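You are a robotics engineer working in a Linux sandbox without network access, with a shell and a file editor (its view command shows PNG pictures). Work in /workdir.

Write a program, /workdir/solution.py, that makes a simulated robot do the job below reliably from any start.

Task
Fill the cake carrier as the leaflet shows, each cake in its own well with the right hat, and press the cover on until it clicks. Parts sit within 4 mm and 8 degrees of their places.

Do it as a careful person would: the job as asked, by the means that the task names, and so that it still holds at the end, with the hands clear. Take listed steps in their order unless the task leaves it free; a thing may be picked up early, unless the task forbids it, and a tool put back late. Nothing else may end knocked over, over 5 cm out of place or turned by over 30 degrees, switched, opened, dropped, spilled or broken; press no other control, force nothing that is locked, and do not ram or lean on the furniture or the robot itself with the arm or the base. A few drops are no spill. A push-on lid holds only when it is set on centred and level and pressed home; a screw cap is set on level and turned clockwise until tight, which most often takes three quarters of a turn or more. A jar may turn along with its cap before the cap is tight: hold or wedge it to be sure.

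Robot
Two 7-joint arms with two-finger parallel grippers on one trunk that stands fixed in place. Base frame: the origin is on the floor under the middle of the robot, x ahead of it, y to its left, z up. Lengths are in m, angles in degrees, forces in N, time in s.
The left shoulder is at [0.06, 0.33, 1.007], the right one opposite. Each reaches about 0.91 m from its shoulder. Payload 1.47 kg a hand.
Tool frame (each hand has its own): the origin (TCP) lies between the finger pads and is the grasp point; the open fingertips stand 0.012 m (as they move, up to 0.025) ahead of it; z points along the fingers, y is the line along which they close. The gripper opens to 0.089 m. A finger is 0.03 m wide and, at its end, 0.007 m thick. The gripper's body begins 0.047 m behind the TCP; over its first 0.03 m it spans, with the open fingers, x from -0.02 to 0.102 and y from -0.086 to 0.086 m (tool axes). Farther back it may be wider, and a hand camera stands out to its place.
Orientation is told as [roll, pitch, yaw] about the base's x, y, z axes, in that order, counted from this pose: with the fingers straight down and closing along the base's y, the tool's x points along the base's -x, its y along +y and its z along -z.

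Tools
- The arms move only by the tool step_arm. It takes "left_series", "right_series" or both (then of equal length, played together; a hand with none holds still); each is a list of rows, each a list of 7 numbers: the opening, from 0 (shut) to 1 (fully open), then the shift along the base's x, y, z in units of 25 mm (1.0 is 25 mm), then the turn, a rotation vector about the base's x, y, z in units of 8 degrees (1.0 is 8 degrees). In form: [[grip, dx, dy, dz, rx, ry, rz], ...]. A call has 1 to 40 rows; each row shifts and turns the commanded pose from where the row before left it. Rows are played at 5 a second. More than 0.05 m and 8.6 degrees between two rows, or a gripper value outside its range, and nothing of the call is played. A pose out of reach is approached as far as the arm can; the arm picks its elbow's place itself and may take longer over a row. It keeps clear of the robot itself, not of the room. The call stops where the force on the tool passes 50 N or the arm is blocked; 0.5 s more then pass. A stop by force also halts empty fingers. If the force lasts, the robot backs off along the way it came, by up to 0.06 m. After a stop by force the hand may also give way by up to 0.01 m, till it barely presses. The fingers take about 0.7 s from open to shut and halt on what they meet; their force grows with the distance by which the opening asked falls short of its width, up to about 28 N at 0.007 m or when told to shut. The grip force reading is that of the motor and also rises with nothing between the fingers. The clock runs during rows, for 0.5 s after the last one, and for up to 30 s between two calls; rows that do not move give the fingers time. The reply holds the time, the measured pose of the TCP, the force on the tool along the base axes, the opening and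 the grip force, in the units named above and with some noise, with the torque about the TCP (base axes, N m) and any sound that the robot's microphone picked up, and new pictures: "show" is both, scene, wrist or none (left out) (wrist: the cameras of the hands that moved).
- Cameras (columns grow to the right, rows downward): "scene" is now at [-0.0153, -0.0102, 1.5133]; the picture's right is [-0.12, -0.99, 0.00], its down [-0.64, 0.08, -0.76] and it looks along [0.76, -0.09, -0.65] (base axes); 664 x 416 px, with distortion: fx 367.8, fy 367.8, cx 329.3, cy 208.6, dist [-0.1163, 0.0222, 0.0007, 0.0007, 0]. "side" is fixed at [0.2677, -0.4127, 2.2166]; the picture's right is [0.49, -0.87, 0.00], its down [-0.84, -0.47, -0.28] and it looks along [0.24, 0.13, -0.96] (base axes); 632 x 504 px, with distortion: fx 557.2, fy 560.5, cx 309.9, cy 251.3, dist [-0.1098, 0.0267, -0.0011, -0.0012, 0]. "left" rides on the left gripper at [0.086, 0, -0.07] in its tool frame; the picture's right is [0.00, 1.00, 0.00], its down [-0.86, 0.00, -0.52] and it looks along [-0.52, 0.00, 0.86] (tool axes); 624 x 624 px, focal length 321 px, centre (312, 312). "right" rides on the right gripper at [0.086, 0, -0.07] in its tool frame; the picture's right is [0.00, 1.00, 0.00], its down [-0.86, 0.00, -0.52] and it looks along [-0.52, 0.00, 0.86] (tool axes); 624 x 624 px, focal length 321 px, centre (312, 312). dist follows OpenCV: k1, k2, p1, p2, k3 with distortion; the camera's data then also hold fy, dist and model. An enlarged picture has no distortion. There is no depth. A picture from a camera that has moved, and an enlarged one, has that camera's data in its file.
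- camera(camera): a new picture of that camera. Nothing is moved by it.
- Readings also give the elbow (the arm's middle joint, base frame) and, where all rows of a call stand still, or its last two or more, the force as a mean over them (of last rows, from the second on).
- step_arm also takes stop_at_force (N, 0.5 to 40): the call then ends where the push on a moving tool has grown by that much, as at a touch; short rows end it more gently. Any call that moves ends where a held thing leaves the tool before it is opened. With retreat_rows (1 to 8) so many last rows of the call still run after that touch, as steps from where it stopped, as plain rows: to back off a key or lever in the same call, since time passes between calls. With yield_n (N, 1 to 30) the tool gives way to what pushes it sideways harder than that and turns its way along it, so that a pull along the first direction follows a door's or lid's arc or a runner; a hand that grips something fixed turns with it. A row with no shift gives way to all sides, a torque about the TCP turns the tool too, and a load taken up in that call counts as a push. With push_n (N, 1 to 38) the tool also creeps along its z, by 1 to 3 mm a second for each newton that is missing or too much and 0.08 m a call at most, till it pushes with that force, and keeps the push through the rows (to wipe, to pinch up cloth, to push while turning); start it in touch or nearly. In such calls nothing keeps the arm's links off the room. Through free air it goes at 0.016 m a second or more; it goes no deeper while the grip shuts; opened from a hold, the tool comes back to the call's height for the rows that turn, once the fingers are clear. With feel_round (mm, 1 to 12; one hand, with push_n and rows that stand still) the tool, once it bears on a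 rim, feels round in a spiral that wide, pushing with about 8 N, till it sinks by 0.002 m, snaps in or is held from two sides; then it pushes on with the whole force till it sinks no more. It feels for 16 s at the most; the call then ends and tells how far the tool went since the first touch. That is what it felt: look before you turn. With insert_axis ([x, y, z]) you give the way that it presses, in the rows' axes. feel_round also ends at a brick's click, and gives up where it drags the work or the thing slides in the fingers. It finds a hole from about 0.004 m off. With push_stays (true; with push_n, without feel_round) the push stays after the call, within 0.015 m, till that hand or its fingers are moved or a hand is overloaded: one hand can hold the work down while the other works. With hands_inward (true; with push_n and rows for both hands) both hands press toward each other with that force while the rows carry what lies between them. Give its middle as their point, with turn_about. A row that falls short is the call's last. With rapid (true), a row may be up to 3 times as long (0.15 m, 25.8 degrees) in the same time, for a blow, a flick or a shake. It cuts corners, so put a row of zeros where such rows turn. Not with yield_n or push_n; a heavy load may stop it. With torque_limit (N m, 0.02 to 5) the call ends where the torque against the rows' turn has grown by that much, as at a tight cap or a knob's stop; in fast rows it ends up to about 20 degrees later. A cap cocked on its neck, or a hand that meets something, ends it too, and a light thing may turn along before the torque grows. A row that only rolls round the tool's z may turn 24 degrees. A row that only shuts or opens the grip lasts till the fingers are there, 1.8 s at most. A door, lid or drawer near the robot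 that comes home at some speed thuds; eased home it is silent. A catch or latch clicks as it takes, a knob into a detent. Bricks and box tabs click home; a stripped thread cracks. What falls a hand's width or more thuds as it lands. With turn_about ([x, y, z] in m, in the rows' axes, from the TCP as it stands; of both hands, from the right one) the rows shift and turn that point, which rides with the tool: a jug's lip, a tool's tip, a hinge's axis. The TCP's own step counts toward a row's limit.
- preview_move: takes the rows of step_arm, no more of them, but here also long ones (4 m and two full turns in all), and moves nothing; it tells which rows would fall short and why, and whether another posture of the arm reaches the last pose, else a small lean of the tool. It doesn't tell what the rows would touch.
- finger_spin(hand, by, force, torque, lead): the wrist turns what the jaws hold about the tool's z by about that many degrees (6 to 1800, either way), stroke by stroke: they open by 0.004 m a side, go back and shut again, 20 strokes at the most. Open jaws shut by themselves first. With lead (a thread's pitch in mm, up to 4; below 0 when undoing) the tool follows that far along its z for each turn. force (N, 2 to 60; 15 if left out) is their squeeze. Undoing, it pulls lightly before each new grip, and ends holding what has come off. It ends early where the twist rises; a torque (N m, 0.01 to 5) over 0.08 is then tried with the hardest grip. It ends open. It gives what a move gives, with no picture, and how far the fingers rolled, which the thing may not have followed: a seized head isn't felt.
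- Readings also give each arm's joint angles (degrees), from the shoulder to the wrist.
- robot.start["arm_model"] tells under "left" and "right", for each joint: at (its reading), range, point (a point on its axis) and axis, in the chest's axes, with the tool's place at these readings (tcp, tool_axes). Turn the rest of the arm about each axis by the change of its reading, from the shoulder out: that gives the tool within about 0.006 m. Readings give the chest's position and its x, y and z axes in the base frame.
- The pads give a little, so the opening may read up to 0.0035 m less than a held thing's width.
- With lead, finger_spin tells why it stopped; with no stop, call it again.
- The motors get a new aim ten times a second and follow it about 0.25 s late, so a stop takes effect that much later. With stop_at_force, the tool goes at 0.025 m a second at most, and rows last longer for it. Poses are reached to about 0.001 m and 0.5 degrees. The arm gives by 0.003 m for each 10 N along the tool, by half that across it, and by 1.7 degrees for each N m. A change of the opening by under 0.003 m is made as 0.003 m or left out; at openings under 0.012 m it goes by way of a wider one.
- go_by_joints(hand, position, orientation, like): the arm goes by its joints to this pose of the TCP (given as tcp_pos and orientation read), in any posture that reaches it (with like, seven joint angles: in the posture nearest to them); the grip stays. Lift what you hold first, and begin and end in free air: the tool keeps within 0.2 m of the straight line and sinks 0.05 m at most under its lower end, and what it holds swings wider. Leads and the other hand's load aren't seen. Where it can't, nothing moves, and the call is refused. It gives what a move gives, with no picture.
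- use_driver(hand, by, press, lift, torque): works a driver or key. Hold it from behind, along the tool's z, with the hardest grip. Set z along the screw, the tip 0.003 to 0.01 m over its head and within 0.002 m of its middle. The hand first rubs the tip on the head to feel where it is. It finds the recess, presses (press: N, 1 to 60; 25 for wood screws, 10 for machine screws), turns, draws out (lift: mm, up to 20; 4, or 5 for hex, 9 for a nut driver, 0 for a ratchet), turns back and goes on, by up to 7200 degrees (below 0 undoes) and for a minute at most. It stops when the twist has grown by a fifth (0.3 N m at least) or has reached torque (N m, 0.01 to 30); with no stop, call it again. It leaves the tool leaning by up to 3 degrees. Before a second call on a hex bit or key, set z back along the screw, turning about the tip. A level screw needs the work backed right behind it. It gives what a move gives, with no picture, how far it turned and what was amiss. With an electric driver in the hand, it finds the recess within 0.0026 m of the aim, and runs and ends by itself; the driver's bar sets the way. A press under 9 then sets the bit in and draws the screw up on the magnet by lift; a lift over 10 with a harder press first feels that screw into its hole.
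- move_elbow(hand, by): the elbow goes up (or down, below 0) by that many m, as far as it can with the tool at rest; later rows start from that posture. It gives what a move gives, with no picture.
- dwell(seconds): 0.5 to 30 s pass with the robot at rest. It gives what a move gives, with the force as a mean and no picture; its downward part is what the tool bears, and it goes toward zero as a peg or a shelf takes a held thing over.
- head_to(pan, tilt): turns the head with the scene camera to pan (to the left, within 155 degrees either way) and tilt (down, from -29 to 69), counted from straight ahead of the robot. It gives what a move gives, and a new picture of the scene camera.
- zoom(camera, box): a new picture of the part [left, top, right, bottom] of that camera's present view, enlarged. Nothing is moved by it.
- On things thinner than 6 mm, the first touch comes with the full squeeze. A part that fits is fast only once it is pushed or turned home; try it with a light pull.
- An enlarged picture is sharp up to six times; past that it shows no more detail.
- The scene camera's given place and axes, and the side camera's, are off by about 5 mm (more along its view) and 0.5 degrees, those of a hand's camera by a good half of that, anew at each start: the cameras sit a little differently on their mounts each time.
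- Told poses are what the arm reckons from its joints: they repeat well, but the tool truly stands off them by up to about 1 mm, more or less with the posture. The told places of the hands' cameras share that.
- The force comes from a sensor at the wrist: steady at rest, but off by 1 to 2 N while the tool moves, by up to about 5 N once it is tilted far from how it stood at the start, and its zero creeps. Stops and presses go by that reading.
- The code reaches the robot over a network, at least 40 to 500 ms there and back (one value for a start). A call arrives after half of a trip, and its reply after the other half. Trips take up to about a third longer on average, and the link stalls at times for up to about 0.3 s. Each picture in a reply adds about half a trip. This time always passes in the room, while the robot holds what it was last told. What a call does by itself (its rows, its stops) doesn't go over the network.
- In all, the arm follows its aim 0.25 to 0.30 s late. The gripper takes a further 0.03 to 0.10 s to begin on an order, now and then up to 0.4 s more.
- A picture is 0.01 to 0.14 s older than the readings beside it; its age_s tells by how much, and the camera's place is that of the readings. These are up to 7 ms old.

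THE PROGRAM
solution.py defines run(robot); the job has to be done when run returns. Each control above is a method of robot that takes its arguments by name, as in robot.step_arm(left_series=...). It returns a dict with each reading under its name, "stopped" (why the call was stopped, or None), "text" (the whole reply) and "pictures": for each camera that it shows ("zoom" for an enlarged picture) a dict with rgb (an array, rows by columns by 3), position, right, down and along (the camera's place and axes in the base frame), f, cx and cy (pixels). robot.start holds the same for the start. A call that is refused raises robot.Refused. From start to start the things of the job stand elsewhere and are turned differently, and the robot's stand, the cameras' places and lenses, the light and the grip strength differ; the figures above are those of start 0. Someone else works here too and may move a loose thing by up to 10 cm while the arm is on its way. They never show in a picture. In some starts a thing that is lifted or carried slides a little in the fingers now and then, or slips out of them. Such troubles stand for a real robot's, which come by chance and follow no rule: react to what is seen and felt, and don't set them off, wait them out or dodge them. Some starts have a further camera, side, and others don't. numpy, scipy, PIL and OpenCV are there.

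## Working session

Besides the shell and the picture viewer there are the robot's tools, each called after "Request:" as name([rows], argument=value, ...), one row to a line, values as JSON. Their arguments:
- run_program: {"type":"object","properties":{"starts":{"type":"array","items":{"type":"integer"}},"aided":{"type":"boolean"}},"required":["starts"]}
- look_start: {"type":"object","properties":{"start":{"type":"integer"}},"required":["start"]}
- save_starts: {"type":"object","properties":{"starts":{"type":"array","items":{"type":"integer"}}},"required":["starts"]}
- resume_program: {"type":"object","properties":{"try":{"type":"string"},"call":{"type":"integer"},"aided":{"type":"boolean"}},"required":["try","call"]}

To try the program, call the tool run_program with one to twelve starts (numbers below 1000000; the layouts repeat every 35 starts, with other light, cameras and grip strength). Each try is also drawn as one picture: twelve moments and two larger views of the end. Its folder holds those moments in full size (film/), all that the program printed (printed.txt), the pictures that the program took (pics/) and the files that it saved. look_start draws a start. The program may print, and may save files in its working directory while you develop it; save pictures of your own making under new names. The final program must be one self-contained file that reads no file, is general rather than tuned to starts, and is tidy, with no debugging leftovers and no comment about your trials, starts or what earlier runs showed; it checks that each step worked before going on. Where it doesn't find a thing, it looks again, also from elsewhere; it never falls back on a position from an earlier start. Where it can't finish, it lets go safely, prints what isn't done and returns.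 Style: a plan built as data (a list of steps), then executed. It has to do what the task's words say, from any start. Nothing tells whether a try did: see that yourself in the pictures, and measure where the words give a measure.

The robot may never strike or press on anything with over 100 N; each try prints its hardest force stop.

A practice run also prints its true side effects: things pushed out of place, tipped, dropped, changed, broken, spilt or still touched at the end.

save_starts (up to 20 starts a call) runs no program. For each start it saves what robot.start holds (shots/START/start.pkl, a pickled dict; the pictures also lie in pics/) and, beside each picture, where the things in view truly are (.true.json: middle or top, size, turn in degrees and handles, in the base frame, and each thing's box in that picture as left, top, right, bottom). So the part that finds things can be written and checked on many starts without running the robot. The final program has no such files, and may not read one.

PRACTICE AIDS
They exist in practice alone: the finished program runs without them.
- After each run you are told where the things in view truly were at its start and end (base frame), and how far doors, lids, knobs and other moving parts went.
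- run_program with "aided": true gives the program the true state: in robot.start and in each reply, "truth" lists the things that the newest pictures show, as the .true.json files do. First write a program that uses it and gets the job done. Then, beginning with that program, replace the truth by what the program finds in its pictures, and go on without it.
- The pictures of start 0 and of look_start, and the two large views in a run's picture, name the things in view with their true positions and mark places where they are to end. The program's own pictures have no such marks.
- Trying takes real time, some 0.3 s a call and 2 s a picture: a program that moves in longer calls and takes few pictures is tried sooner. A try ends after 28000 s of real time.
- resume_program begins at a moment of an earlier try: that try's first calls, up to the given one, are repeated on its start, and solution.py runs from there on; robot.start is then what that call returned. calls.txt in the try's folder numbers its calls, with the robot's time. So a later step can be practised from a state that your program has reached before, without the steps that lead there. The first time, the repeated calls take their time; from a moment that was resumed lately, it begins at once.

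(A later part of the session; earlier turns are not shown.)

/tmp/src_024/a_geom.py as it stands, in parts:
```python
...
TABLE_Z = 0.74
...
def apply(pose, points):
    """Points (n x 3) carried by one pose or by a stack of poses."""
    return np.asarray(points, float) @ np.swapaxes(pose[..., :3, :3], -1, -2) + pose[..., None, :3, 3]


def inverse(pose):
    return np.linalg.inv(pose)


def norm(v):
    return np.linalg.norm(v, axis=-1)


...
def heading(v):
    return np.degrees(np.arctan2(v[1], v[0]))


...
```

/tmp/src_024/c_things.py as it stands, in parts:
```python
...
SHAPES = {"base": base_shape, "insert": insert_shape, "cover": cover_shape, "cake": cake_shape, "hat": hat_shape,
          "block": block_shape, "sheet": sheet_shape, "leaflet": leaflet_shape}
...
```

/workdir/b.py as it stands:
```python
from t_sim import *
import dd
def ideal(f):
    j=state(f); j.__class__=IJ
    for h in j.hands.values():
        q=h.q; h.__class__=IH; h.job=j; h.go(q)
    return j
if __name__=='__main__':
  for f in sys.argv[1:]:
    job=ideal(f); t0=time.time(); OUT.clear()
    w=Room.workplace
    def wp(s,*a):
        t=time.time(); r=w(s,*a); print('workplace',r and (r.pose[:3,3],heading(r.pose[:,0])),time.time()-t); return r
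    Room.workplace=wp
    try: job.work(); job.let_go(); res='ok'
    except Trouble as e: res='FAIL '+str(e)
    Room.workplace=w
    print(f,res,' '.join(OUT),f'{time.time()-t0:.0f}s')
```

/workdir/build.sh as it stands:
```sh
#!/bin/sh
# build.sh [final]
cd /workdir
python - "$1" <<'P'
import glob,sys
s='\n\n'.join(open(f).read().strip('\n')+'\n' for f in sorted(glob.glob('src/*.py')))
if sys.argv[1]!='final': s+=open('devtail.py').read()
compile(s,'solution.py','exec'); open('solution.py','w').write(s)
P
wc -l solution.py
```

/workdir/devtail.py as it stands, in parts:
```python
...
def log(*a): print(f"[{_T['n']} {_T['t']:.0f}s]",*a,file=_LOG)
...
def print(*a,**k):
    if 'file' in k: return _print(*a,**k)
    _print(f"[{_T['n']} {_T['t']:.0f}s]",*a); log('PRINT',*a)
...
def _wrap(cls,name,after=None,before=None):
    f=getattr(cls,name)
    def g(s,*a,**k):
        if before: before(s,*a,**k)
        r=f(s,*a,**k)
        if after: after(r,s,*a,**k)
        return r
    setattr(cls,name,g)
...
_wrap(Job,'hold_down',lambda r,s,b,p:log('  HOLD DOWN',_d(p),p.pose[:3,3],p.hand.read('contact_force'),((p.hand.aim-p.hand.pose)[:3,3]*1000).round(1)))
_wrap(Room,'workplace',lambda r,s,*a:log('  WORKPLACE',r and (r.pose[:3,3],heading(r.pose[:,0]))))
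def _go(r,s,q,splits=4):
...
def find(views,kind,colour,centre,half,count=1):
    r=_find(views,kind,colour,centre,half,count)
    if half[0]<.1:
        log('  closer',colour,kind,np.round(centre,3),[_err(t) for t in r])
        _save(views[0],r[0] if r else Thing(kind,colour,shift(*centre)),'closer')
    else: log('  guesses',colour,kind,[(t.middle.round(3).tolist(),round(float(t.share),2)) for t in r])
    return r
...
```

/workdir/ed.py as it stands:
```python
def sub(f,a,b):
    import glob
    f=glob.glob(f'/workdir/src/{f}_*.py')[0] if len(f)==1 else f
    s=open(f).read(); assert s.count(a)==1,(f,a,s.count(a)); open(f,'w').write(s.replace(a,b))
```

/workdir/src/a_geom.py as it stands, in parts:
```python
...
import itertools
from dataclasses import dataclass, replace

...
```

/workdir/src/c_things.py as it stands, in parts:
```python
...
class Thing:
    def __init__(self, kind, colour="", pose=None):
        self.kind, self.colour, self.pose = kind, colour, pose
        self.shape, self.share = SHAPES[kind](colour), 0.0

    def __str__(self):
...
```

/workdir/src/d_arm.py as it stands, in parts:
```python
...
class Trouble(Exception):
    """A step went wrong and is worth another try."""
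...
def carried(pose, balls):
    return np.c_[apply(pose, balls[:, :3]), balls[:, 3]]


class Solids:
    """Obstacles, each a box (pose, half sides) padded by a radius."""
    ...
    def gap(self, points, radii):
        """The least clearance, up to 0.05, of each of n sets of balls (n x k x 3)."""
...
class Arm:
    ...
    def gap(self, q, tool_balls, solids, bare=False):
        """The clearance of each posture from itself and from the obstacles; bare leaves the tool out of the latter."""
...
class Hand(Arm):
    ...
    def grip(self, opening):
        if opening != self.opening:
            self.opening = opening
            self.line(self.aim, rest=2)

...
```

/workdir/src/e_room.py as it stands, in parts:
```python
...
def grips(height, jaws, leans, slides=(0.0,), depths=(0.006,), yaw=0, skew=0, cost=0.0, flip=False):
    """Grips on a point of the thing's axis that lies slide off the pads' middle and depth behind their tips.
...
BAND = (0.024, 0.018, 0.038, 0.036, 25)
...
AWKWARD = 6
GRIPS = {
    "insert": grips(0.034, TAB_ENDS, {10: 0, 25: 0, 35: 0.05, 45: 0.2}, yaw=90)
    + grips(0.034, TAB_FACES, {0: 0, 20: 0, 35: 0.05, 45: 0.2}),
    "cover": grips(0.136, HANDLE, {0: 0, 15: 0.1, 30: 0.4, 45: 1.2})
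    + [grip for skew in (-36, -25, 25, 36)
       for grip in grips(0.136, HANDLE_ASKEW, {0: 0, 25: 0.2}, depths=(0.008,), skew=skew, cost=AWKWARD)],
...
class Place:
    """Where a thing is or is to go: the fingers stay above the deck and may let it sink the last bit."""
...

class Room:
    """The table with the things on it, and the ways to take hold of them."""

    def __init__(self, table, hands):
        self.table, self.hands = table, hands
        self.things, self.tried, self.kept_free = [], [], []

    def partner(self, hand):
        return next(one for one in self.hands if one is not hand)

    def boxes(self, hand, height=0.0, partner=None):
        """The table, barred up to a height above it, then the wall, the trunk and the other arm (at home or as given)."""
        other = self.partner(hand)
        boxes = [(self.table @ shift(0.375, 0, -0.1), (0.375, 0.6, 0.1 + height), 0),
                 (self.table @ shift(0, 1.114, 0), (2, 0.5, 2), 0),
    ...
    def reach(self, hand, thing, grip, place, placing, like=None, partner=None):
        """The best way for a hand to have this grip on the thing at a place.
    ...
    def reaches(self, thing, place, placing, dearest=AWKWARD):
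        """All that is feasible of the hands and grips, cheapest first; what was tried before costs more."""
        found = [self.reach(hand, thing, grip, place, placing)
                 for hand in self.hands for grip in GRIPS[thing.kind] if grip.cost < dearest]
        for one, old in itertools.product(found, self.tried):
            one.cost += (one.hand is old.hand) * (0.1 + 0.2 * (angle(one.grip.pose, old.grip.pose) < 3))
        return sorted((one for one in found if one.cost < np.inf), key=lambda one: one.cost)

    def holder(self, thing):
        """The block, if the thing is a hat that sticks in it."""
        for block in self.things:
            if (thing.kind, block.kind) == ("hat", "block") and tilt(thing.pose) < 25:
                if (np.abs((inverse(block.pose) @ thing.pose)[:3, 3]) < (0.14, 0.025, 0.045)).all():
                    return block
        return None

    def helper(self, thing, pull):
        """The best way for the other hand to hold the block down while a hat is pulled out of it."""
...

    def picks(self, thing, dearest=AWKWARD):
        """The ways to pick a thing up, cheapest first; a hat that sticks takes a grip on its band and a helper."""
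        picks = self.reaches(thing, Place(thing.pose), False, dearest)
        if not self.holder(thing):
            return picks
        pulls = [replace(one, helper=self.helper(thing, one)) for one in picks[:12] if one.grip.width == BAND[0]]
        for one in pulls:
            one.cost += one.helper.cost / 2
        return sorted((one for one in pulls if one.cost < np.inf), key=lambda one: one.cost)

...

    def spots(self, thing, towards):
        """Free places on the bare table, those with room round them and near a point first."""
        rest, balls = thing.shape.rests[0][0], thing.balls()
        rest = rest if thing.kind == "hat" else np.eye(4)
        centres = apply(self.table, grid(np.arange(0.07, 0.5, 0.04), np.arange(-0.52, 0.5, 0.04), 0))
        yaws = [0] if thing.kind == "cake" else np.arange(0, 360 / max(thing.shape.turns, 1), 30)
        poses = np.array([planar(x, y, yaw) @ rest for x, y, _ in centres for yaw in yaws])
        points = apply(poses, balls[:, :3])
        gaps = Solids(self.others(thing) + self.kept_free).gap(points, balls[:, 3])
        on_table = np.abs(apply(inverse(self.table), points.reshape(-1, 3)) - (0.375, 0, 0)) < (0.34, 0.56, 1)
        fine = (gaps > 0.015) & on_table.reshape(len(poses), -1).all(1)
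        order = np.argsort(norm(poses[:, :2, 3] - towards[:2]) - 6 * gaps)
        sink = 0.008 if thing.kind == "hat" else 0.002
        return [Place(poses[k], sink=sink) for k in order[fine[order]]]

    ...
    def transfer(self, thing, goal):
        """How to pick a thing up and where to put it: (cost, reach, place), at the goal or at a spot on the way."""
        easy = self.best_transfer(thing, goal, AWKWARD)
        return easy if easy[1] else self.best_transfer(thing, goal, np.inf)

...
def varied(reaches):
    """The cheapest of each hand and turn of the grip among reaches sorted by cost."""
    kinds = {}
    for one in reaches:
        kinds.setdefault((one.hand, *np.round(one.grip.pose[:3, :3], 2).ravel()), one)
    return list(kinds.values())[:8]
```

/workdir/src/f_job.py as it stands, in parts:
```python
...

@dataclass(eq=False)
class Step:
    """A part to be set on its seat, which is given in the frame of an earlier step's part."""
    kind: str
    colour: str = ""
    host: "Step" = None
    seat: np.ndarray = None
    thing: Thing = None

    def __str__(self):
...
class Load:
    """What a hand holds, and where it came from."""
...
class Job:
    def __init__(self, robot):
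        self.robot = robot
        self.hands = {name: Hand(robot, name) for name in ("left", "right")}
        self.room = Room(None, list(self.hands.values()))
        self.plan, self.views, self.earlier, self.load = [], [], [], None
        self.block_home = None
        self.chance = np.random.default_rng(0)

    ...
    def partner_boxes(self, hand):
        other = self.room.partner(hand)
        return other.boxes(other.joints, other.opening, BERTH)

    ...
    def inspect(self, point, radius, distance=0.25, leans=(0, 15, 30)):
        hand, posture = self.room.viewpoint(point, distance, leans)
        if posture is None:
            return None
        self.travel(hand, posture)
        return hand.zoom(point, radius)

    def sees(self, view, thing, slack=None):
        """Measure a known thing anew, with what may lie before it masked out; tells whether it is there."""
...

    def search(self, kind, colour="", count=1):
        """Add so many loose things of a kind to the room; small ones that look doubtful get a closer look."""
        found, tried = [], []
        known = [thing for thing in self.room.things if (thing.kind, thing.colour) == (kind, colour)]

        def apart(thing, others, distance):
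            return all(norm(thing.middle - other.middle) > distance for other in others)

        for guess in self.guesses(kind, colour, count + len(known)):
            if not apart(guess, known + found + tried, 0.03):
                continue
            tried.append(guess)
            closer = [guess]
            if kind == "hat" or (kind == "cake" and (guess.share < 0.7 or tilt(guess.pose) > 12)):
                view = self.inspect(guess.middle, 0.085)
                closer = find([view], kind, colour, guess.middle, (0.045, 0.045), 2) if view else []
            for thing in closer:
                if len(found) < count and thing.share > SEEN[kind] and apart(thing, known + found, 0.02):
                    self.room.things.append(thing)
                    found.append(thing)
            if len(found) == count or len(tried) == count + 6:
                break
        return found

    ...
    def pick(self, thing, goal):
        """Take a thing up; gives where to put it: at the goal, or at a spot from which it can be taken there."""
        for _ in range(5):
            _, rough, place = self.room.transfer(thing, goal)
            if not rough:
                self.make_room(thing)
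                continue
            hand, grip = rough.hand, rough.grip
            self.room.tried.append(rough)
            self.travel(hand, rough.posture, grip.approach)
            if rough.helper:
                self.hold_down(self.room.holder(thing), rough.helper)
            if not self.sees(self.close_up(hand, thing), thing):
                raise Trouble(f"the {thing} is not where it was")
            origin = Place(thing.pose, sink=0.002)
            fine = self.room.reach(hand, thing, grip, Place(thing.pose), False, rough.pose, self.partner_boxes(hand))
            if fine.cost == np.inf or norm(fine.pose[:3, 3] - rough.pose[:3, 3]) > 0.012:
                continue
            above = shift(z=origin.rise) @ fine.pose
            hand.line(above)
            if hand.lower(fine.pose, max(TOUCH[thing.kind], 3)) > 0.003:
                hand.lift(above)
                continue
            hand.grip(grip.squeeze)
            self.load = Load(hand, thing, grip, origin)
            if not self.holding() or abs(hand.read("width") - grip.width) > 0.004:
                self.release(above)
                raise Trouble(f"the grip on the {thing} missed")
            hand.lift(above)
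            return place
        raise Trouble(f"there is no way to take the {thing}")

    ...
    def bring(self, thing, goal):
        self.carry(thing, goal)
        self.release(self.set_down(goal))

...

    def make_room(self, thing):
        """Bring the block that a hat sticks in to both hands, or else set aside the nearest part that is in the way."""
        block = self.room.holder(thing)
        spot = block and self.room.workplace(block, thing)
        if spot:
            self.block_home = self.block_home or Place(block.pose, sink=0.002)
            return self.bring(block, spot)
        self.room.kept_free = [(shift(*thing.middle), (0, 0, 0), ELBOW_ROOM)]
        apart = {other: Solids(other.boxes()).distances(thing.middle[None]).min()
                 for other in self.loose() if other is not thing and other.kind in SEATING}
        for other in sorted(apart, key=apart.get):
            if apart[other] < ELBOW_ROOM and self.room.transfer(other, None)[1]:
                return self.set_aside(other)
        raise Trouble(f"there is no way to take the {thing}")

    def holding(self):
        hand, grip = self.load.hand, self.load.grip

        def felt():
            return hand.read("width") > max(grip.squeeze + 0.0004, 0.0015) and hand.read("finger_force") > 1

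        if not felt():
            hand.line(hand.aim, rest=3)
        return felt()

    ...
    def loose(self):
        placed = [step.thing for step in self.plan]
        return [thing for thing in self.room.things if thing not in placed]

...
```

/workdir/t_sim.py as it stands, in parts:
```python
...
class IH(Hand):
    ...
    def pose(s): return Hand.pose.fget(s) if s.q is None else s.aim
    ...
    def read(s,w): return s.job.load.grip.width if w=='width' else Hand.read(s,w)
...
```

View /tmp/m.png

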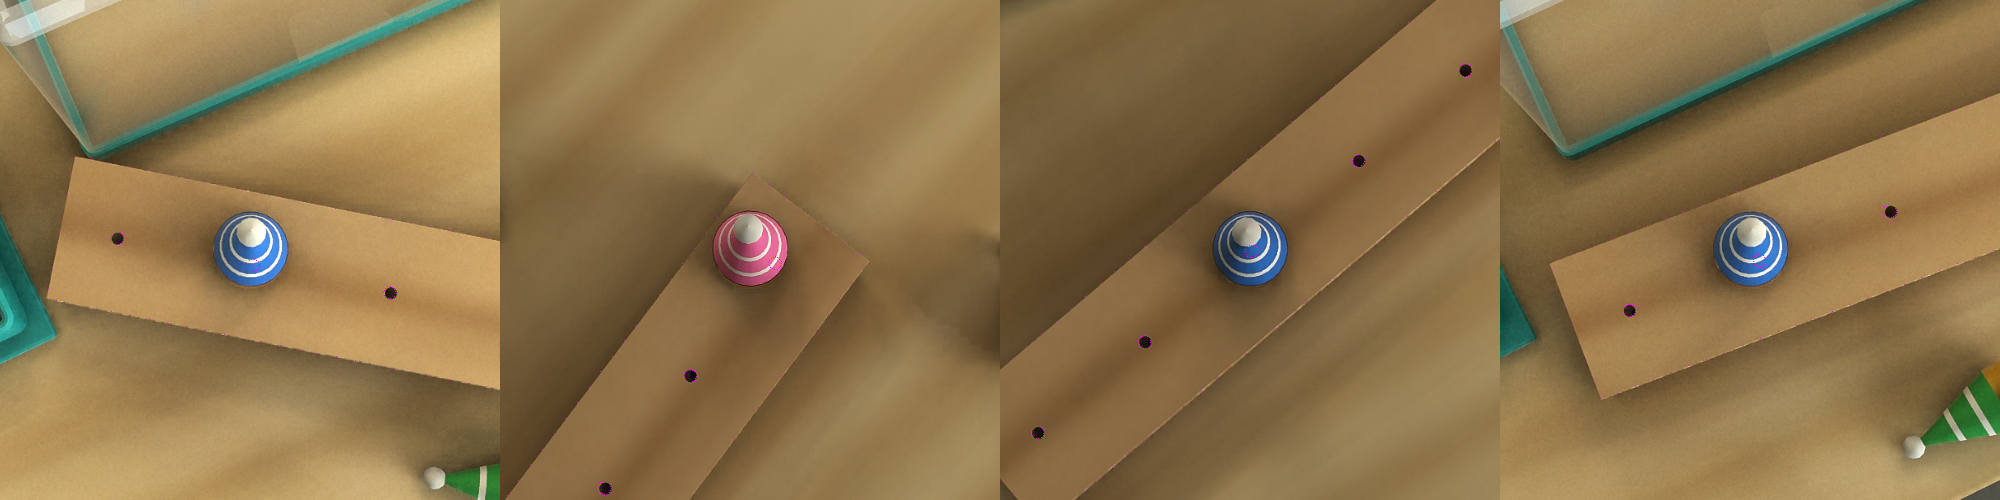

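```bash
cd /workdir && cat > a.py <<'E'
from ed import sub
import re
s=open('src/e_room.py').read()
a=s.index('    def picks(self'); b=s.index('    def spots(self')
s=s[:a]+'''    def site(self, thing):
        block = self.holder(thing)
        return Place(thing.pose, TABLE_Z + BLOCK_TOP + 0.001, 0.002, block) if block else Place(thing.pose)

    def picks(self, thing, dearest=AWKWARD):
        """The ways to pick a thing up, cheapest first; a wedged hat takes a grip on its band and a helper."""
        picks = self.reaches(thing, self.site(thing), False, dearest)
        if not (thing.wedged and self.holder(thing)):
            return picks
        pulls = [replace(one, helper=self.helper(thing, one)) for one in varied(picks) if one.grip.width == BAND[0]]
        for one in pulls:
            one.cost += one.helper.cost / 2
        return sorted((one for one in pulls if one.cost < np.inf), key=lambda one: one.cost)

    def move(self, thing, pose):
        """Take note that a thing has come to another pose, with what sticks in it."""
        for rider in [one for one in self.things if self.holder(one) is thing]:
            rider.pose = pose @ inverse(thing.pose) @ rider.pose
        thing.pose = pose

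    def without(self, absent):
        return replace(self, things=[thing for thing in self.things if thing not in absent])

    def effort(self, thing, goal, dearest):
        """The least cost of taking a thing up plus that of setting it down at the goal, whatever the grips."""
        ends = [self.picks(thing, dearest)] + ([self.reaches(thing, goal, True)] if goal else [])
        return sum(reaches[0].cost if reaches else np.inf for reaches in ends)

    def clearing(self, thing, goal, movable):
        """One of the movable things and a spot for it that help to get a thing to its goal, or two Nones."""
        absent = sorted(movable, key=lambda one: (one.kind != "block", -norm(one.middle - thing.middle)))
        dearest = AWKWARD if self.without(absent).effort(thing, goal, AWKWARD) < np.inf else np.inf
        for other in list(absent):
            rest = [one for one in absent if one is not other]
            if self.without(rest).effort(thing, goal, dearest) < np.inf:
                absent = rest
        if self.without(absent).effort(thing, goal, dearest) == np.inf:
            return None, None
        between = np.mean([hand.shoulder for hand in self.hands], 0) + 0.42 * X
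        for other in reversed(absent):
            room, home, options = self.without([one for one in absent if one is not other]), other.pose, []
            picks = varied(self.picks(other) or self.picks(other, np.inf))
            for spot in self.spots(other, between if other is self.holder(thing) else other.middle)[:1000]:
                cost = min((self.reach(one.hand, other, one.grip, spot, True).cost for one in picks), default=np.inf)
                if cost < np.inf:
                    self.move(other, spot.pose)
                    cost += room.effort(thing, goal, dearest)
                    self.move(other, home)
                options += [(cost, spot)] * int(cost < np.inf)
                if len(options) == 8:
                    break
            if options:
                return other, min(options, key=lambda option: option[0])[1]
        return None, None

    def hampers(self, coming, thing):
        """Whether something that is yet to come would meet a thing on its way down, or leave no grip for it."""
        balls = carried(thing.pose, thing.balls())
        if Solids(coming.boxes()).gap(balls[:, :3] - np.outer((0, 0.015, 0.03), Z)[:, None], balls[:, 3]).min() < 0.001:
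            return True
        if norm(coming.middle - thing.middle) > 0.16 or self.holder(thing):
            return False
        return not replace(self, things=self.things + [coming]).picks(thing) and bool(self.transfer(thing, None)[1])

'''+s[b:]
open('src/e_room.py','w').write(s)
sub('e','''class Room:
    """The table with the things on it, and the ways to take hold of them."""

    def __init__(self, table, hands):
        self.table, self.hands = table, hands
        self.things, self.tried, self.kept_free = [], [], []
''','''@dataclass
class Room:
    """The table with the things on it, and the ways to take hold of them."""
    hands: list
    table: np.ndarray = None
    things: list = field(default_factory=list)
    tried: list = field(default_factory=list)
    kept_free: list = field(default_factory=list)
''')
sub('a','from dataclasses import dataclass, replace','from dataclasses import dataclass, field, replace')
sub('f','Room(None, list(self.hands.values()))','Room(list(self.hands.values()))')
sub('e','np.arange(0.07, 0.5, 0.04), np.arange(-0.52, 0.5, 0.04)','np.arange(0.07, 0.6, 0.04), np.arange(-0.52, 0.5, 0.04)')
sub('e','< (0.34, 0.56, 1)','< (0.355, 0.58, 1)')
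sub('e','fine = (gaps > 0.015)','fine = (gaps > 0.01)')
sub('c','''        self.shape, self.share = SHAPES[kind](colour), 0.0
''','''        self.shape, self.share, self.wedged = SHAPES[kind](colour), 0.0, False
''')
s=open('src/f_job.py').read()
a=s.index('    def make_room(self'); b=s.index('    def holding(self')
s=s[:a]+'''    def make_room(self, thing, goal):
        """Move what keeps the hands from a thing or its goal; that may be the block in which it is wedged."""
        other, spot = self.room.clearing(thing, goal, [one for one in self.loose() if one is not thing and one.kind in GRIPS])
        if not spot:
            raise Trouble(f"there is no way to take the {thing}")
        self.bring(other, spot)

'''+s[b:]
open('src/f_job.py','w').write(s)
sub('f','self.make_room(thing)','self.make_room(thing, goal)')
sub('f','''            fine = self.room.reach(hand, thing, grip, Place(thing.pose), False, rough.pose, self.partner_boxes(hand))
''','''            fine = self.room.reach(hand, thing, grip, self.room.site(thing), False, rough.pose, self.partner_boxes(hand))
''')
sub('f','''            self.load = Load(hand, thing, grip, origin)
''','''            self.load = Load(hand, thing, grip, origin)
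            if thing.kind == "block":
                self.block_home = self.block_home or origin
''')
sub('f','''                closer = find([view], kind, colour, guess.middle, (0.045, 0.045), 2) if view else []
''','''                closer = self.look_closer(guess)
''')
sub('f','''                view = self.inspect(guess.middle, 0.085)
''','')
sub('f','''    def search(self, kind''','''    def look_closer(self, guess):
        """What a near picture shows at a guess. A hat that sticks in the block beside the holes is wedged."""
        view = self.inspect(guess.middle, 0.085)
        found = find([view], guess.kind, guess.colour, guess.middle, (0.045, 0.045), 2) if view else []
        for thing in found:
            block = self.room.holder(thing)
            if block:
                self.sees(view, block)
                thing.wedged = norm((apply(block.pose, BLOCK_HOLES) - thing.pose[:3, 3])[:, :2]).min() > 0.0016
        return found

    def search(self, kind''')
sub('devtail.py',"_wrap(Room,'workplace',lambda r,s,*a:log('  WORKPLACE',r and (r.pose[:3,3],heading(r.pose[:,0]))))","_wrap(Room,'clearing',lambda r,s,*a:log('  CLEARING',r[0],r[1] and (r[1].pose[:3,3],heading(r[1].pose[:,0]))))")
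E
python a.py; sed -i "s/Room.workplace/Room.clearing/g; s/print('workplace',r and (r.pose\[:3,3\],heading(r.pose\[:,0\]))/print('clearing',r[0],r[1] and (r[1].pose[:3,3],heading(r[1].pose[:,0]))/" b.py; (python b.py $(ls runs/024_start6/st/*insert.pkl | head -1) & python b.py $(ls runs/024_start17/st/*insert.pkl | head -1); wait)
```

```text
runs/024_start17/st/0031_insert.pkl ok l45 r25 r10 r10 l35 l25 l10 r60 r66 r66 r66 r92> r66 r105> r66 r30 21s
clearing cover (array([ 0.7098, -0.571 ,  0.74  ]), np.float64(150.0)) 7.938616514205933
runs/024_start6/st/0039_insert.pkl ok r75!> l25 r10 r10 r10 l10 l10 l10 r105> l66 r66 r60 r15 r92> l66 r66 r78> r66 r15 27s
```

```bash
cd /workdir && python - <<'E'
from ed import sub
sub('b.py','''    return j
''','''    for t in j.room.things:
        b=j.room.holder(t)
        if b: t.wedged=norm((apply(b.pose,BLOCK_HOLES)-t.pose[:3,3])[:,:2]).min()>.0016
    return j
''')
E
cp b.py t_state.py; (python b.py $(ls runs/024_start6/st/*insert.pkl | head -1) & python b.py $(ls runs/024_start17/st/*insert.pkl | head -1); wait)
```

```text
clearing block (array([ 0.5634, -0.1806,  0.74  ]), np.float64(-90.00000000000001)) 13.038301229476929
runs/024_start17/st/0031_insert.pkl ok l45 r25 r10 r10 l35 l25 l10 r105> l66 r66 r66 r66 r92> r66 r0 [hold right 0.8] l60 r0 r30 35s
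clearing cover (array([ 0.7098, -0.571 ,  0.74  ]), np.float64(150.0)) 10.788194417953491
runs/024_start6/st/0039_insert.pkl ok r75!> l25 r10 r10 r10 l10 l10 l10 r105> l66 r66 [hold right 1.2] l66 r15 r92> l66 r66 r78> r66 r15 36s
```

```bash
cd /workdir && ./build.sh
```

```text
1837 solution.py
```

Request:
run_program(starts=[6,17,12], aided=true)

```text
start 6: the program ran to its end; ended at 1115 s after 591 calls; force stops 2, the hardest at 63 N; side effects: none; picture: runs/025_start6/film.png
truly, at the start (base frame, m): teal carrier base middle [0.625, -0.177, 0.751], turned -95.0 degrees; white six well insert middle [0.737, 0.141, 0.761], turned -93.0 degrees; lemon bite cake middle [0.604, 0.128, 0.767], turned -95.0 degrees; blue hat pick middle [0.509, -0.379, 0.78], turned -171.0 degrees; red velvet bite cake middle [0.504, 0.212, 0.767], turned -120.0 degrees; green hat pick middle [0.445, -0.615, 0.757], turned 158.0 degrees; chocolate bite cake middle [0.611, 0.215, 0.767], turned -95.0 degrees; pink hat pick middle [0.639, -0.701, 0.75], turned 155.0 degrees; chocolate bite cake middle [0.596, 0.04, 0.767], turned -95.0 degrees; pink hat pick middle [0.717, -0.277, 0.758], turned 107.0 degrees; red velvet bite cake middle [0.487, -0.035, 0.763], turned 102.0 degrees; green hat pick middle [0.418, -0.421, 0.751], turned -44.0 degrees; lemon bite cake middle [0.522, 0.135, 0.767], turned -95.0 degrees; blue hat pick middle [0.786, -0.38, 0.751], turned 60.0 degrees; clear carrier cover middle [0.647, -0.471, 0.811], turned -97.0 degrees; pick block middle [0.491, -0.451, 0.752], turned -101.0 degrees
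truly, at the end (base frame, m): teal carrier base middle [0.626, -0.178, 0.751], turned -94.0 degrees; white six well insert middle [0.626, -0.177, 0.765], turned -94.0 degrees; lemon bite cake middle [0.66, -0.257, 0.767], turned 173.0 degrees; blue hat pick middle [0.509, -0.379, 0.782], turned -161.0 degrees; red velvet bite cake middle [0.588, -0.174, 0.767], turned -84.0 degrees; green hat pick middle [0.667, -0.181, 0.806], turned 55.0 degrees; chocolate bite cake middle [0.672, -0.105, 0.767], turned -131.0 degrees; pink hat pick middle [0.673, -0.105, 0.806], turned -48.0 degrees; chocolate bite cake middle [0.581, -0.251, 0.767], turned -163.0 degrees; pink hat pick middle [0.873, -0.453, 0.75], turned 34.0 degrees; red velvet bite cake middle [0.667, -0.181, 0.767], turned 62.0 degrees; green hat pick middle [0.418, -0.421, 0.751], turned -44.0 degrees; lemon bite cake middle [0.594, -0.099, 0.767], turned -60.0 degrees; blue hat pick middle [0.786, -0.38, 0.751], turned 60.0 degrees; clear carrier cover middle [0.658, -0.469, 0.811], turned -93.0 degrees; pick block middle [0.517, -0.452, 0.752], turned -81.0 degrees
[71 145s] the grip on the insert missed
[385 731s] the blue hat slipped out of the fingers
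[451 853s] the blue hat slipped out of the fingers
[516 974s] the blue hat slipped out of the fingers
[580 1095s] the blue hat slipped out of the fingers
[590 1115s] Not in place: blue hat, blue hat, green hat, pink hat, cover
calls 590 sim 1115s real 1184s cpu 68s

start 17: the program ran to its end; ended at 1028 s after 611 calls; force stops 1, the hardest at 50 N; side effects: none; picture: runs/025_start17/film.png
truly, at the start (base frame, m): teal carrier base middle [0.717, -0.179, 0.751], turned 92.0 degrees; white six well insert middle [0.796, 0.117, 0.761], turned -91.0 degrees; lemon bite cake middle [0.648, 0.153, 0.767], turned -93.0 degrees; blue hat pick middle [0.49, -0.36, 0.751], turned 112.0 degrees; red velvet bite cake middle [0.554, 0.267, 0.767], turned -95.0 degrees; green hat pick middle [0.555, -0.298, 0.751], turned 152.0 degrees; chocolate bite cake middle [0.635, 0.259, 0.767], turned -122.0 degrees; pink hat pick middle [0.615, -0.588, 0.78], turned 163.0 degrees; chocolate bite cake middle [0.659, 0.037, 0.767], turned 142.0 degrees; pink hat pick middle [0.521, -0.638, 0.751], turned -125.0 degrees; red velvet bite cake middle [0.55, 0.038, 0.767], turned 23.0 degrees; green hat pick middle [0.561, -0.248, 0.75], turned 38.0 degrees; lemon bite cake middle [0.53, 0.155, 0.766], turned 68.0 degrees; blue hat pick middle [0.599, -0.446, 0.78], turned 1.0 degrees; clear carrier cover middle [0.843, -0.502, 0.811], turned 161.0 degrees; small baking sheet middle [0.607, 0.155, 0.742], turned -93.0 degrees
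truly, at the end (base frame, m): teal carrier base middle [0.717, -0.179, 0.751], turned 92.0 degrees; white six well insert middle [0.717, -0.179, 0.765], turned -88.0 degrees; lemon bite cake middle [0.759, -0.254, 0.767], turned 160.0 degrees; blue hat pick middle [0.675, -0.104, 0.806], turned -53.0 degrees; red velvet bite cake middle [0.677, -0.18, 0.767], turned -83.0 degrees; green hat pick middle [0.678, -0.18, 0.806], turned -109.0 degrees; chocolate bite cake middle [0.756, -0.103, 0.767], turned -163.0 degrees; pink hat pick middle [0.573, -0.069, 0.782], turned -19.0 degrees; chocolate bite cake middle [0.679, -0.256, 0.767], turned 92.0 degrees; pink hat pick middle [0.756, -0.103, 0.806], turned -135.0 degrees; red velvet bite cake middle [0.757, -0.178, 0.767], turned -19.0 degrees; green hat pick middle [0.757, -0.178, 0.806], turned 27.0 degrees; lemon bite cake middle [0.675, -0.104, 0.767], turned 31.0 degrees; blue hat pick middle [0.76, -0.254, 0.806], turned 28.0 degrees; clear carrier cover middle [0.843, -0.502, 0.811], turned 161.0 degrees; small baking sheet middle [0.607, 0.155, 0.742], turned -93.0 degrees
[448 758s] the pink hat slipped out of the fingers
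[498 842s] the pink hat slipped out of the fingers
[549 927s] the pink hat slipped out of the fingers
[600 1012s] the pink hat slipped out of the fingers
[610 1028s] Not in place: pink hat, cover
calls 610 sim 1028s real 1132s cpu 53s

start 12: the program ran to its end; ended at 808 s after 476 calls; force stops 0; side effects: none; picture: runs/025_start12/film.png
truly, at the start (base frame, m): teal carrier base middle [0.689, 0.001, 0.751], turned -83.0 degrees; white six well insert middle [0.762, 0.345, 0.761], turned -91.0 degrees; lemon bite cake middle [0.6, 0.287, 0.767], turned -83.0 degrees; blue hat pick middle [0.524, 0.085, 0.751], turned -2.0 degrees; red velvet bite cake middle [0.484, 0.355, 0.767], turned -11.0 degrees; green hat pick middle [0.519, -0.173, 0.75], turned -169.0 degrees; chocolate bite cake middle [0.601, 0.418, 0.767], turned 16.0 degrees; pink hat pick middle [0.571, -0.129, 0.751], turned -101.0 degrees; chocolate bite cake middle [0.631, 0.183, 0.767], turned -107.0 degrees; pink hat pick middle [0.496, -0.008, 0.75], turned 63.0 degrees; red velvet bite cake middle [0.508, 0.181, 0.767], turned -15.0 degrees; green hat pick middle [0.885, 0.083, 0.75], turned -69.0 degrees; lemon bite cake middle [0.475, 0.261, 0.765], turned -5.0 degrees; blue hat pick middle [0.829, -0.128, 0.75], turned 119.0 degrees; clear carrier cover middle [0.822, -0.358, 0.811], turned 116.0 degrees; small baking sheet middle [0.559, 0.282, 0.742], turned -83.0 degrees
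truly, at the end (base frame, m): teal carrier base middle [0.694, 0.001, 0.751], turned -83.0 degrees; white six well insert middle [0.694, 0.0, 0.765], turned -83.0 degrees; lemon bite cake middle [0.745, -0.071, 0.767], turned -109.0 degrees; blue hat pick middle [0.646, 0.07, 0.806], turned -113.0 degrees; red velvet bite cake middle [0.656, -0.006, 0.767], turned -9.0 degrees; green hat pick middle [0.736, 0.004, 0.806], turned -169.0 degrees; chocolate bite cake middle [0.665, -0.081, 0.767], turned -18.0 degrees; pink hat pick middle [0.666, -0.081, 0.806], turned 14.0 degrees; chocolate bite cake middle [0.725, 0.08, 0.767], turned -149.0 degrees; pink hat pick middle [0.726, 0.08, 0.806], turned -71.0 degrees; red velvet bite cake middle [0.735, 0.004, 0.767], turned -51.0 degrees; green hat pick middle [0.656, -0.006, 0.806], turned 45.0 degrees; lemon bite cake middle [0.646, 0.07, 0.767], turned 35.0 degrees; blue hat pick middle [0.745, -0.07, 0.806], turned -73.0 degrees; clear carrier cover middle [0.694, 0.001, 0.815], turned -83.0 degrees; pick block middle [0.616, -0.31, 0.752], turned -83.0 degrees
[95 160s] the grip on the red velvet cake missed
[476 808s] The carrier is filled and its cover has clicked home.
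calls 476 sim 808s real 875s cpu 47s
```

```bash
cd /workdir && f(){ awk -F'[][ ]' -v a=$2 -v b=$3 '$2>=a && $2<=b' runs/$1/log.txt | grep -v -e guesses -e found -e closer | sed 's/the force on the tool changed by as much as was asked; the commanded pose now//' | cut -c1-210; }; f 025_start6 60 71; f 025_start6 365 385; echo; f 025_start17 410 448; grep -h -B2 -A2 "! .*\(pass\|block\|50 N\)" runs/025_start{6,17}/log.txt | cut -c1-250; f 025_start12 85 95; grep -h "HOLD DOWN" runs/025*/log.txt
```

```text
[64 128s]   sees True insert q0.96 at [0.737 0.14  0.761] tilt 0 err [-0.1 -0.8 -0.2] ttilt 0 dyaw 0.3
[67 137s]   lower short 0.2 xy [-0.1 -0.3] ang 0.4 F [ 0.5  0.7 -0.1] w 0.0799
[69 141s]   NOT HOLDING 0.0 23.0
[71 145s] PRINT the grip on the insert missed
[71 145s] LET GO
[366 695s]   ! step_arm stopped in row 17 (right hand):   [] [[-1.3, 1.2, 0.1], [0.2, -0.1, 1.1]]
[366 695s]   lower short 9.9 xy [-0.3 -0.3] ang 0.4 F [ 0.2 -0.1  1.1] w 0.0
[374 706s]   HOLD DOWN right lean 55 w0 cost 1.2 tool-tilt 55 [ 0.4806 -0.4538  0.7902] [-6.6  2.2 26.2] [  0.5   0.  -11.6]
[376 708s]   sees True blue hat q0.94 at [ 0.508 -0.378  0.781] tilt 0 err [-0.6 -0.5  0.8] ttilt 0
[379 718s]   lower short -0.4 xy [ 0.4 -0.1] ang 0.3 F [-0.9  1.1 -0.1] w 0.0383
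[381 722s]   ! step_arm stopped in row 8 (left hand): the arm was blocked; the commanded pose is now the measured one [] [[-1.1, 0.7, -1.1], [-0.1, 0.0, 1.5]]
[382 725s]   MOVED pick block [0.492, -0.446, 0.752] [0.496, -0.446, 0.764]
[382 725s]   ! step_arm stopped in row 8 (left hand): the arm was blocked; the commanded pose is now the measured one [] [[-1.6, 2.2, -3.1], [-0.4, 0.1, 1.1]]
[383 728s]   MOVED pick block [0.496, -0.446, 0.764] [0.499, -0.446, 0.774]
[383 728s]   ! step_arm stopped in row 6 (left hand): the arm was blocked; the commanded pose is now the measured one [] [[-1.5, 1.7, -3.3], [0.5, -0.8, 2.2]]
[384 729s]   MOVED pick block [0.499, -0.446, 0.774] [0.506, -0.445, 0.752]
[384 729s]   ! step_arm stopped in row 5 (left hand): the held thing left the tool; the commanded pose is now the measured one [] [[-0.6, 1.1, -0.3], [0.0, -0.1, 0.5]]
[385 731s]   NOT HOLDING 0.0182 0.0
[385 731s] PRINT the blue hat slipped out of the fingers
[385 731s] LET GO

[410 689s]   lower short -0.7 xy [-0.1  0.2] ang 0.3 F [-0.6  0.1 -0.9] w 0.0748
[412 692s]   MOVED pick block [0.6, -0.471, 0.752] [0.6, -0.471, 0.832]
[413 695s]   MOVED pick block [0.6, -0.471, 0.832] [0.708, -0.389, 1.127]
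[414 697s]   MOVED pick block [0.708, -0.389, 1.127] [0.564, -0.181, 0.832]
[416 698s]   hold True block q1.03 at [ 0.563 -0.181  0.832] tilt 0 err [0.1 0.4 0.3] ttilt 0 shift [-0.1  0.  -0.2] [-0.4 -0.3  0.1] w 0.05 28.1
[418 701s]   MOVED pick block [0.563, -0.181, 0.832] [0.563, -0.181, 0.782]
[419 706s]   MOVED pick block [0.563, -0.181, 0.782] [0.564, -0.181, 0.752]
[419 706s]   lower short 0.2 xy [-0.1 -0.2] ang 0.1 F [-1.   0.  -2.3] w 0.05
[421 710s]   transfer pink hat [ 0.554 -0.063  0.767] 2.8 left lean 60 w0.024 cost 1.1 tool-tilt 61 
[431 732s]   ! step_arm stopped in row 17 (right hand):   [] [[-0.4, 0.7, -0.3], [-1.5, 0.0, -0.2]]
[431 732s]   lower short 9.4 xy [-0.3  0.1] ang 0.1 F [-1.5  0.  -0.2] w 0.0
[439 742s]   HOLD DOWN right lean 55 w0 cost 0.8 tool-tilt 55 [ 0.5536 -0.1436  0.7902] [-11.4  -3.3  21.8] [  0.3   0.  -11.7]
[441 743s]   sees True pink hat q0.94 at [ 0.554 -0.064  0.78 ] tilt 0 err [-0.9 -1.   0.2] ttilt 0
[444 751s]   lower short 1.0 xy [-0.3 -0.9] ang 0.3 F [-0.3  0.8 -0.2] w 0.0376
[446 755s]   ! step_arm stopped in row 4 (left hand): the held thing left the tool; the commanded pose is now the measured one [] [[-0.4, 0.9, -0.1], [-1.5, 0.2, 0.4]]
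[448 758s]   NOT HOLDING 0.018 0.1
[448 758s] PRINT the pink hat slipped out of the fingers
[448 758s] LET GO
[376 708s]   sees True blue hat q0.94 at [ 0.508 -0.378  0.781] tilt 0 err [-0.6 -0.5  0.8] ttilt 0
[379 718s]   lower short -0.4 xy [ 0.4 -0.1] ang 0.3 F [-0.9  1.1 -0.1] w 0.0383
[381 722s]   ! step_arm stopped in row 8 (left hand): the arm was blocked; the commanded pose is now the measured one [] [[-1.1, 0.7, -1.1], [-0.1, 0.0, 1.5]]
[382 725s]   MOVED pick block [0.492, -0.446, 0.752] [0.496, -0.446, 0.764]
[382 725s]   ! step_arm stopped in row 8 (left hand): the arm was blocked; the commanded pose is now the measured one [] [[-1.6, 2.2, -3.1], [-0.4, 0.1, 1.1]]
[383 728s]   MOVED pick block [0.496, -0.446, 0.764] [0.499, -0.446, 0.774]
[383 728s]   ! step_arm stopped in row 6 (left hand): the arm was blocked; the commanded pose is now the measured one [] [[-1.5, 1.7, -3.3], [0.5, -0.8, 2.2]]
[384 729s]   MOVED pick block [0.499, -0.446, 0.774] [0.506, -0.445, 0.752]
[384 729s]   ! step_arm stopped in row 5 (left hand): the held thing left the tool; the commanded pose is now the measured one [] [[-0.6, 1.1, -0.3], [0.0, -0.1, 0.5]]
--
[509 957s]   sees True blue hat q0.93 at [ 0.507 -0.37   0.782] tilt 2 err [-0.4 -0.2  1.1] ttilt 2
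[512 967s]   lower short 0.8 xy [0.  0.3] ang 0.4 F [-0.9  1.5 -0.4] w 0.0383
[514 971s]   ! step_arm stopped in row 6 (right hand): the force on the tool passed its limit at 63 N (the readings are from after the [] [[1.1, 0.4, 3.6], [-0.4, 1.5, 2.0]]
[516 974s]   NOT HOLDING 0.0175 0.1
[516 974s] PRINT the blue hat slipped out of the fingers
--
[576 1087s]   lower short -0.0 xy [0.2 0.2] ang 0.3 F [-0.7  1.3 -0.5] w 0.038
[577 1089s]   MOVED pick block [0.513, -0.447, 0.752] [0.518, -0.451, 0.752]
[578 1091s]   ! step_arm stopped in row 5 (right hand): the force on the tool passed its limit at 54 N (the readings are from after the [] [[-0.3, 1.1, 0.0], [-0.5, 0.4, 1.0]]
[580 1095s]   NOT HOLDING 0.0185 0.1
[580 1095s] PRINT the blue hat slipped out of the fingers
--
[494 835s]   lower short -1.1 xy [-0.9 -0.3] ang 0.3 F [-0.2  0.9 -0.1] w 0.038
[496 838s]   MOVED pick block [0.573, -0.182, 0.752] [0.576, -0.189, 0.752]
[496 838s]   ! step_arm stopped in row 3 (right hand): the force on the tool passed its limit at 50 N (the readings are from after the [] [[-0.8, 0.9, -0.4], [-1.4, -0.1, 1.8]]
[498 842s]   NOT HOLDING 0.0184 0.0
[498 842s] PRINT the pink hat slipped out of the fingers
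[88 145s]   sees True red velvet cake q0.92 at [0.509 0.181 0.767] tilt 1 err [ 0.5 -0.1  0. ] ttilt 0
[91 154s]   lower short -0.0 xy [ 0.  -0.3] ang 0.3 F [-0.1  0.3  0.1] w 0.0663
[93 156s]   ! step_arm stopped in row 1 (left hand): the held thing left the tool; the commanded pose is now the measured one [] [[0.0, 0.3, 0.1], [-1.3, 1.4, -0.6]]
[93 156s]   NOT HOLDING 0.0462 0.9
[95 160s] PRINT the grip on the red velvet cake missed
[95 160s] LET GO
[439 742s]   HOLD DOWN right lean 55 w0 cost 0.8 tool-tilt 55 [ 0.5536 -0.1436  0.7902] [-11.4  -3.3  21.8] [  0.3   0.  -11.7]
[489 826s]   HOLD DOWN right lean 15 w0 cost 0.8 tool-tilt 15 [ 0.5729 -0.1577  0.7913] [-10.7  -1.4  21.5] [ -0.2  -0.1 -11.8]
[540 909s]   HOLD DOWN right lean 15 w0 cost 0.8 tool-tilt 15 [ 0.5824 -0.1656  0.7913] [-9.5 -2.3 22.3] [ -1.   -0.5 -13.4]
[591 996s]   HOLD DOWN right lean 55 w0 cost 0.8 tool-tilt 55 [ 0.5712 -0.1494  0.7902] [-9.3 -2.7 21.5] [  0.4   0.1 -11.7]
[374 706s]   HOLD DOWN right lean 55 w0 cost 1.2 tool-tilt 55 [ 0.4806 -0.4538  0.7902] [-6.6  2.2 26.2] [  0.5   0.  -11.6]
[442 834s]   HOLD DOWN right lean 55 w0 cost 1.2 tool-tilt 55 [ 0.4958 -0.4506  0.7902] [-6.4  2.  25.1] [  0.4   0.1 -11.6]
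[507 956s]   HOLD DOWN right lean 15 w0 cost 1.2 tool-tilt 15 [ 0.5196 -0.4659  0.7914] [-10.2   5.9  25.4] [ -0.1  -0.2 -11.8]
[571 1076s]   HOLD DOWN right lean 15 w0 cost 1.3 tool-tilt 15 [ 0.5237 -0.4677  0.7914] [-9.9  5.6 24.9] [ -0.1   0.1 -11.8]
```

```bash
cd /workdir; cat > solution.py <<'E'
import numpy as np
np.set_printoptions(precision=4,suppress=True)
def run(robot):
    g=.018/.0888; p0=np.array(robot.start['left_tcp_pos']); tot=np.zeros(3)
    def mv(d,show=False):
        nonlocal tot
        d=np.array(d,float); tot=tot+d
        r=robot.step_arm(left_series=[[g,*(d/25).tolist(),0,0,0]]+[[g,0,0,0,0,0,0]]*4,**({'show':'wrist'} if show else {}))
        T=[(t['name'][:4],t['centre'],t['yaw'],t['tilt']) for t in r.get('truth',[]) if ('blue hat' in t['name'] and t['centre'][0]<.6) or 'block' in t['name']] if show else ''
        print(tot.round(1),((np.array(r['left_tcp_pos'])-p0)*1000).round(1),r['left_contact_force'],r['left_width'],r['right_contact_force'][2],r['stopped'] or '',T)
    mv([0,0,0],True)
    for i in range(5): mv([0,0,1.5],i==4)
    mv([0,0,-6],True)
    for i in range(9): mv([-1.42,-.45,0],i%3==2)
    for i in range(6): mv([0,0,2],i%3==2)
E
```

```text
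(no output)
```

Request:
resume_program(try="025_start6", call=380, aided=true)

```text
start 6: the program ran to its end; ended at 759 s after 22 calls; force stops 0; side effects: pc block is still touched; pc hat0 is still touched; picture: runs/026_start6/film.png
truly, at the start (base frame, m): teal carrier base middle [0.625, -0.177, 0.751], turned -95.0 degrees; white six well insert middle [0.737, 0.141, 0.761], turned -93.0 degrees; lemon bite cake middle [0.604, 0.128, 0.767], turned -95.0 degrees; blue hat pick middle [0.509, -0.379, 0.78], turned -171.0 degrees; red velvet bite cake middle [0.504, 0.212, 0.767], turned -120.0 degrees; green hat pick middle [0.445, -0.615, 0.757], turned 158.0 degrees; chocolate bite cake middle [0.611, 0.215, 0.767], turned -95.0 degrees; pink hat pick middle [0.639, -0.701, 0.75], turned 155.0 degrees; chocolate bite cake middle [0.596, 0.04, 0.767], turned -95.0 degrees; pink hat pick middle [0.717, -0.277, 0.758], turned 107.0 degrees; red velvet bite cake middle [0.487, -0.035, 0.763], turned 102.0 degrees; green hat pick middle [0.418, -0.421, 0.751], turned -44.0 degrees; lemon bite cake middle [0.522, 0.135, 0.767], turned -95.0 degrees; blue hat pick middle [0.786, -0.38, 0.751], turned 60.0 degrees; clear carrier cover middle [0.647, -0.471, 0.811], turned -97.0 degrees; pick block middle [0.491, -0.451, 0.752], turned -101.0 degrees
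truly, at the end (base frame, m): teal carrier base middle [0.626, -0.178, 0.751], turned -94.0 degrees; white six well insert middle [0.626, -0.177, 0.765], turned -94.0 degrees; lemon bite cake middle [0.66, -0.257, 0.767], turned 173.0 degrees; blue hat pick middle [0.504, -0.38, 0.782], turned -169.0 degrees; red velvet bite cake middle [0.588, -0.174, 0.767], turned -84.0 degrees; green hat pick middle [0.667, -0.181, 0.806], turned 55.0 degrees; chocolate bite cake middle [0.672, -0.105, 0.767], turned -131.0 degrees; pink hat pick middle [0.673, -0.105, 0.806], turned -48.0 degrees; chocolate bite cake middle [0.581, -0.251, 0.767], turned -163.0 degrees; pink hat pick middle [0.873, -0.453, 0.75], turned 34.0 degrees; red velvet bite cake middle [0.667, -0.181, 0.767], turned 62.0 degrees; green hat pick middle [0.418, -0.421, 0.751], turned -44.0 degrees; lemon bite cake middle [0.594, -0.099, 0.767], turned -60.0 degrees; blue hat pick middle [0.786, -0.38, 0.751], turned 60.0 degrees; clear carrier cover middle [0.647, -0.471, 0.811], turned -97.0 degrees; pick block middle [0.491, -0.453, 0.752], turned -99.0 degrees
[0. 0. 0.] [0. 0. 0.] [0.7, 2.7, 0.0] 0.0244 25.2  [('blue', [0.51, -0.379, 0.78], -170.0, 1), ('pick', [0.493, -0.451, 0.752], -100.0, 0)]
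[0.  0.  1.5] [0.  0.  0.1] [1.1, 0.4, -2.0] 0.0244 25.1  
[0. 0. 3.] [0.  0.  0.2] [1.5, -0.8, -4.7] 0.0244 25.3  
[0.  0.  4.5] [0.  0.  0.3] [1.7, -1.2, -5.9] 0.0244 25.4  
[0. 0. 6.] [-0.1  0.4  0.8] [2.0, -1.7, -7.3] 0.0244 25.8  
[0.  0.  7.5] [-0.2  0.4  1.3] [0.0, 2.6, -10.1] 0.0244 25.8  [('blue', [0.51, -0.379, 0.78], -170.0, 1), ('pick', [0.493, -0.451, 0.752], -100.0, 0)]
[0.  0.  1.5] [-0.3  0.1  1.2] [-1.1, 5.4, -6.1] 0.0244 25.3  [('blue', [0.51, -0.379, 0.781], -170.0, 1), ('pick', [0.493, -0.451, 0.752], -100.0, 0)]
[-1.4 -0.4  1.5] [-0.3  0.   1.4] [0.2, 5.3, -6.4] 0.0244 25.0  
[-2.8 -0.9  1.5] [-0.4  0.1  1.5] [1.6, 3.5, -6.9] 0.0244 25.5  
[-4.3 -1.4  1.5] [-0.5  0.1  1.7] [3.0, 3.6, -7.1] 0.0244 25.4  [('blue', [0.51, -0.379, 0.781], -170.0, 1), ('pick', [0.493, -0.451, 0.752], -100.0, 0)]
[-5.7 -1.8  1.5] [-0.6  0.3  2.1] [4.0, 4.0, -7.2] 0.0244 25.1  
[-7.1 -2.2  1.5] [-0.9  0.3  2.3] [4.8, 5.5, -6.6] 0.0244 25.4  
[-8.5 -2.7  1.5] [-1.5  0.3  2.7] [5.9, 5.9, -6.0] 0.0244 25.4  [('blue', [0.509, -0.38, 0.781], -170.0, 1), ('pick', [0.493, -0.452, 0.752], -100.0, 0)]
[-9.9 -3.2  1.5] [-1.8  0.3  2.9] [6.6, 7.1, -7.2] 0.0244 25.8  
[-11.4  -3.6   1.5] [-2.6  0.   3.3] [6.9, 8.3, -6.0] 0.0244 25.5  
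[-12.8  -4.1   1.5] [-4.7 -0.4  3.6] [6.2, 8.1, -5.7] 0.0244 25.9  [('blue', [0.507, -0.38, 0.782], -170.0, 0), ('pick', [0.491, -0.453, 0.752], -100.0, 0)]
[-12.8  -4.1   3.5] [-4.8 -0.4  3.7] [6.8, 6.9, -7.9] 0.0244 26.1  
[-12.8  -4.1   5.5] [-5.  -0.3  3.9] [7.3, 6.0, -9.7] 0.0244 26.4  
[-12.8  -4.1   7.5] [-5.3 -0.3  4.5] [6.3, 6.9, -10.3] 0.0244 26.4  [('blue', [0.506, -0.38, 0.782], -170.0, 1), ('pick', [0.491, -0.453, 0.752], -99.0, 0)]
[-12.8  -4.1   9.5] [-5.6 -0.3  4.8] [6.8, 5.8, -11.9] 0.0244 26.1  
[-12.8  -4.1  11.5] [-6.5  0.   5.2] [7.1, 5.1, -13.7] 0.0244 26.8  
[-12.8  -4.1  13.5] [-6.8  0.1  5.6] [6.0, 5.5, -13.8] 0.0244 25.9  [('blue', [0.504, -0.38, 0.782], -169.0, 2), ('pick', [0.491, -0.453, 0.752], -99.0, 0)]
```

```bash
cd /workdir && python - <<'E'
s=open('solution.py').read()
s=s[:s.index('    for i in range(5): mv([0,0,1.5]')]+'''    for i in range(12): mv([-1.97,.35,0],i%2==1)
    mv([9.85,-1.75,0],True)
    for i in range(6): mv([0,0,3],i%3==2)
'''
open('solution.py','w').write(s); open('exp2.py','w').write(s)
E
```

```text
(no output)
```

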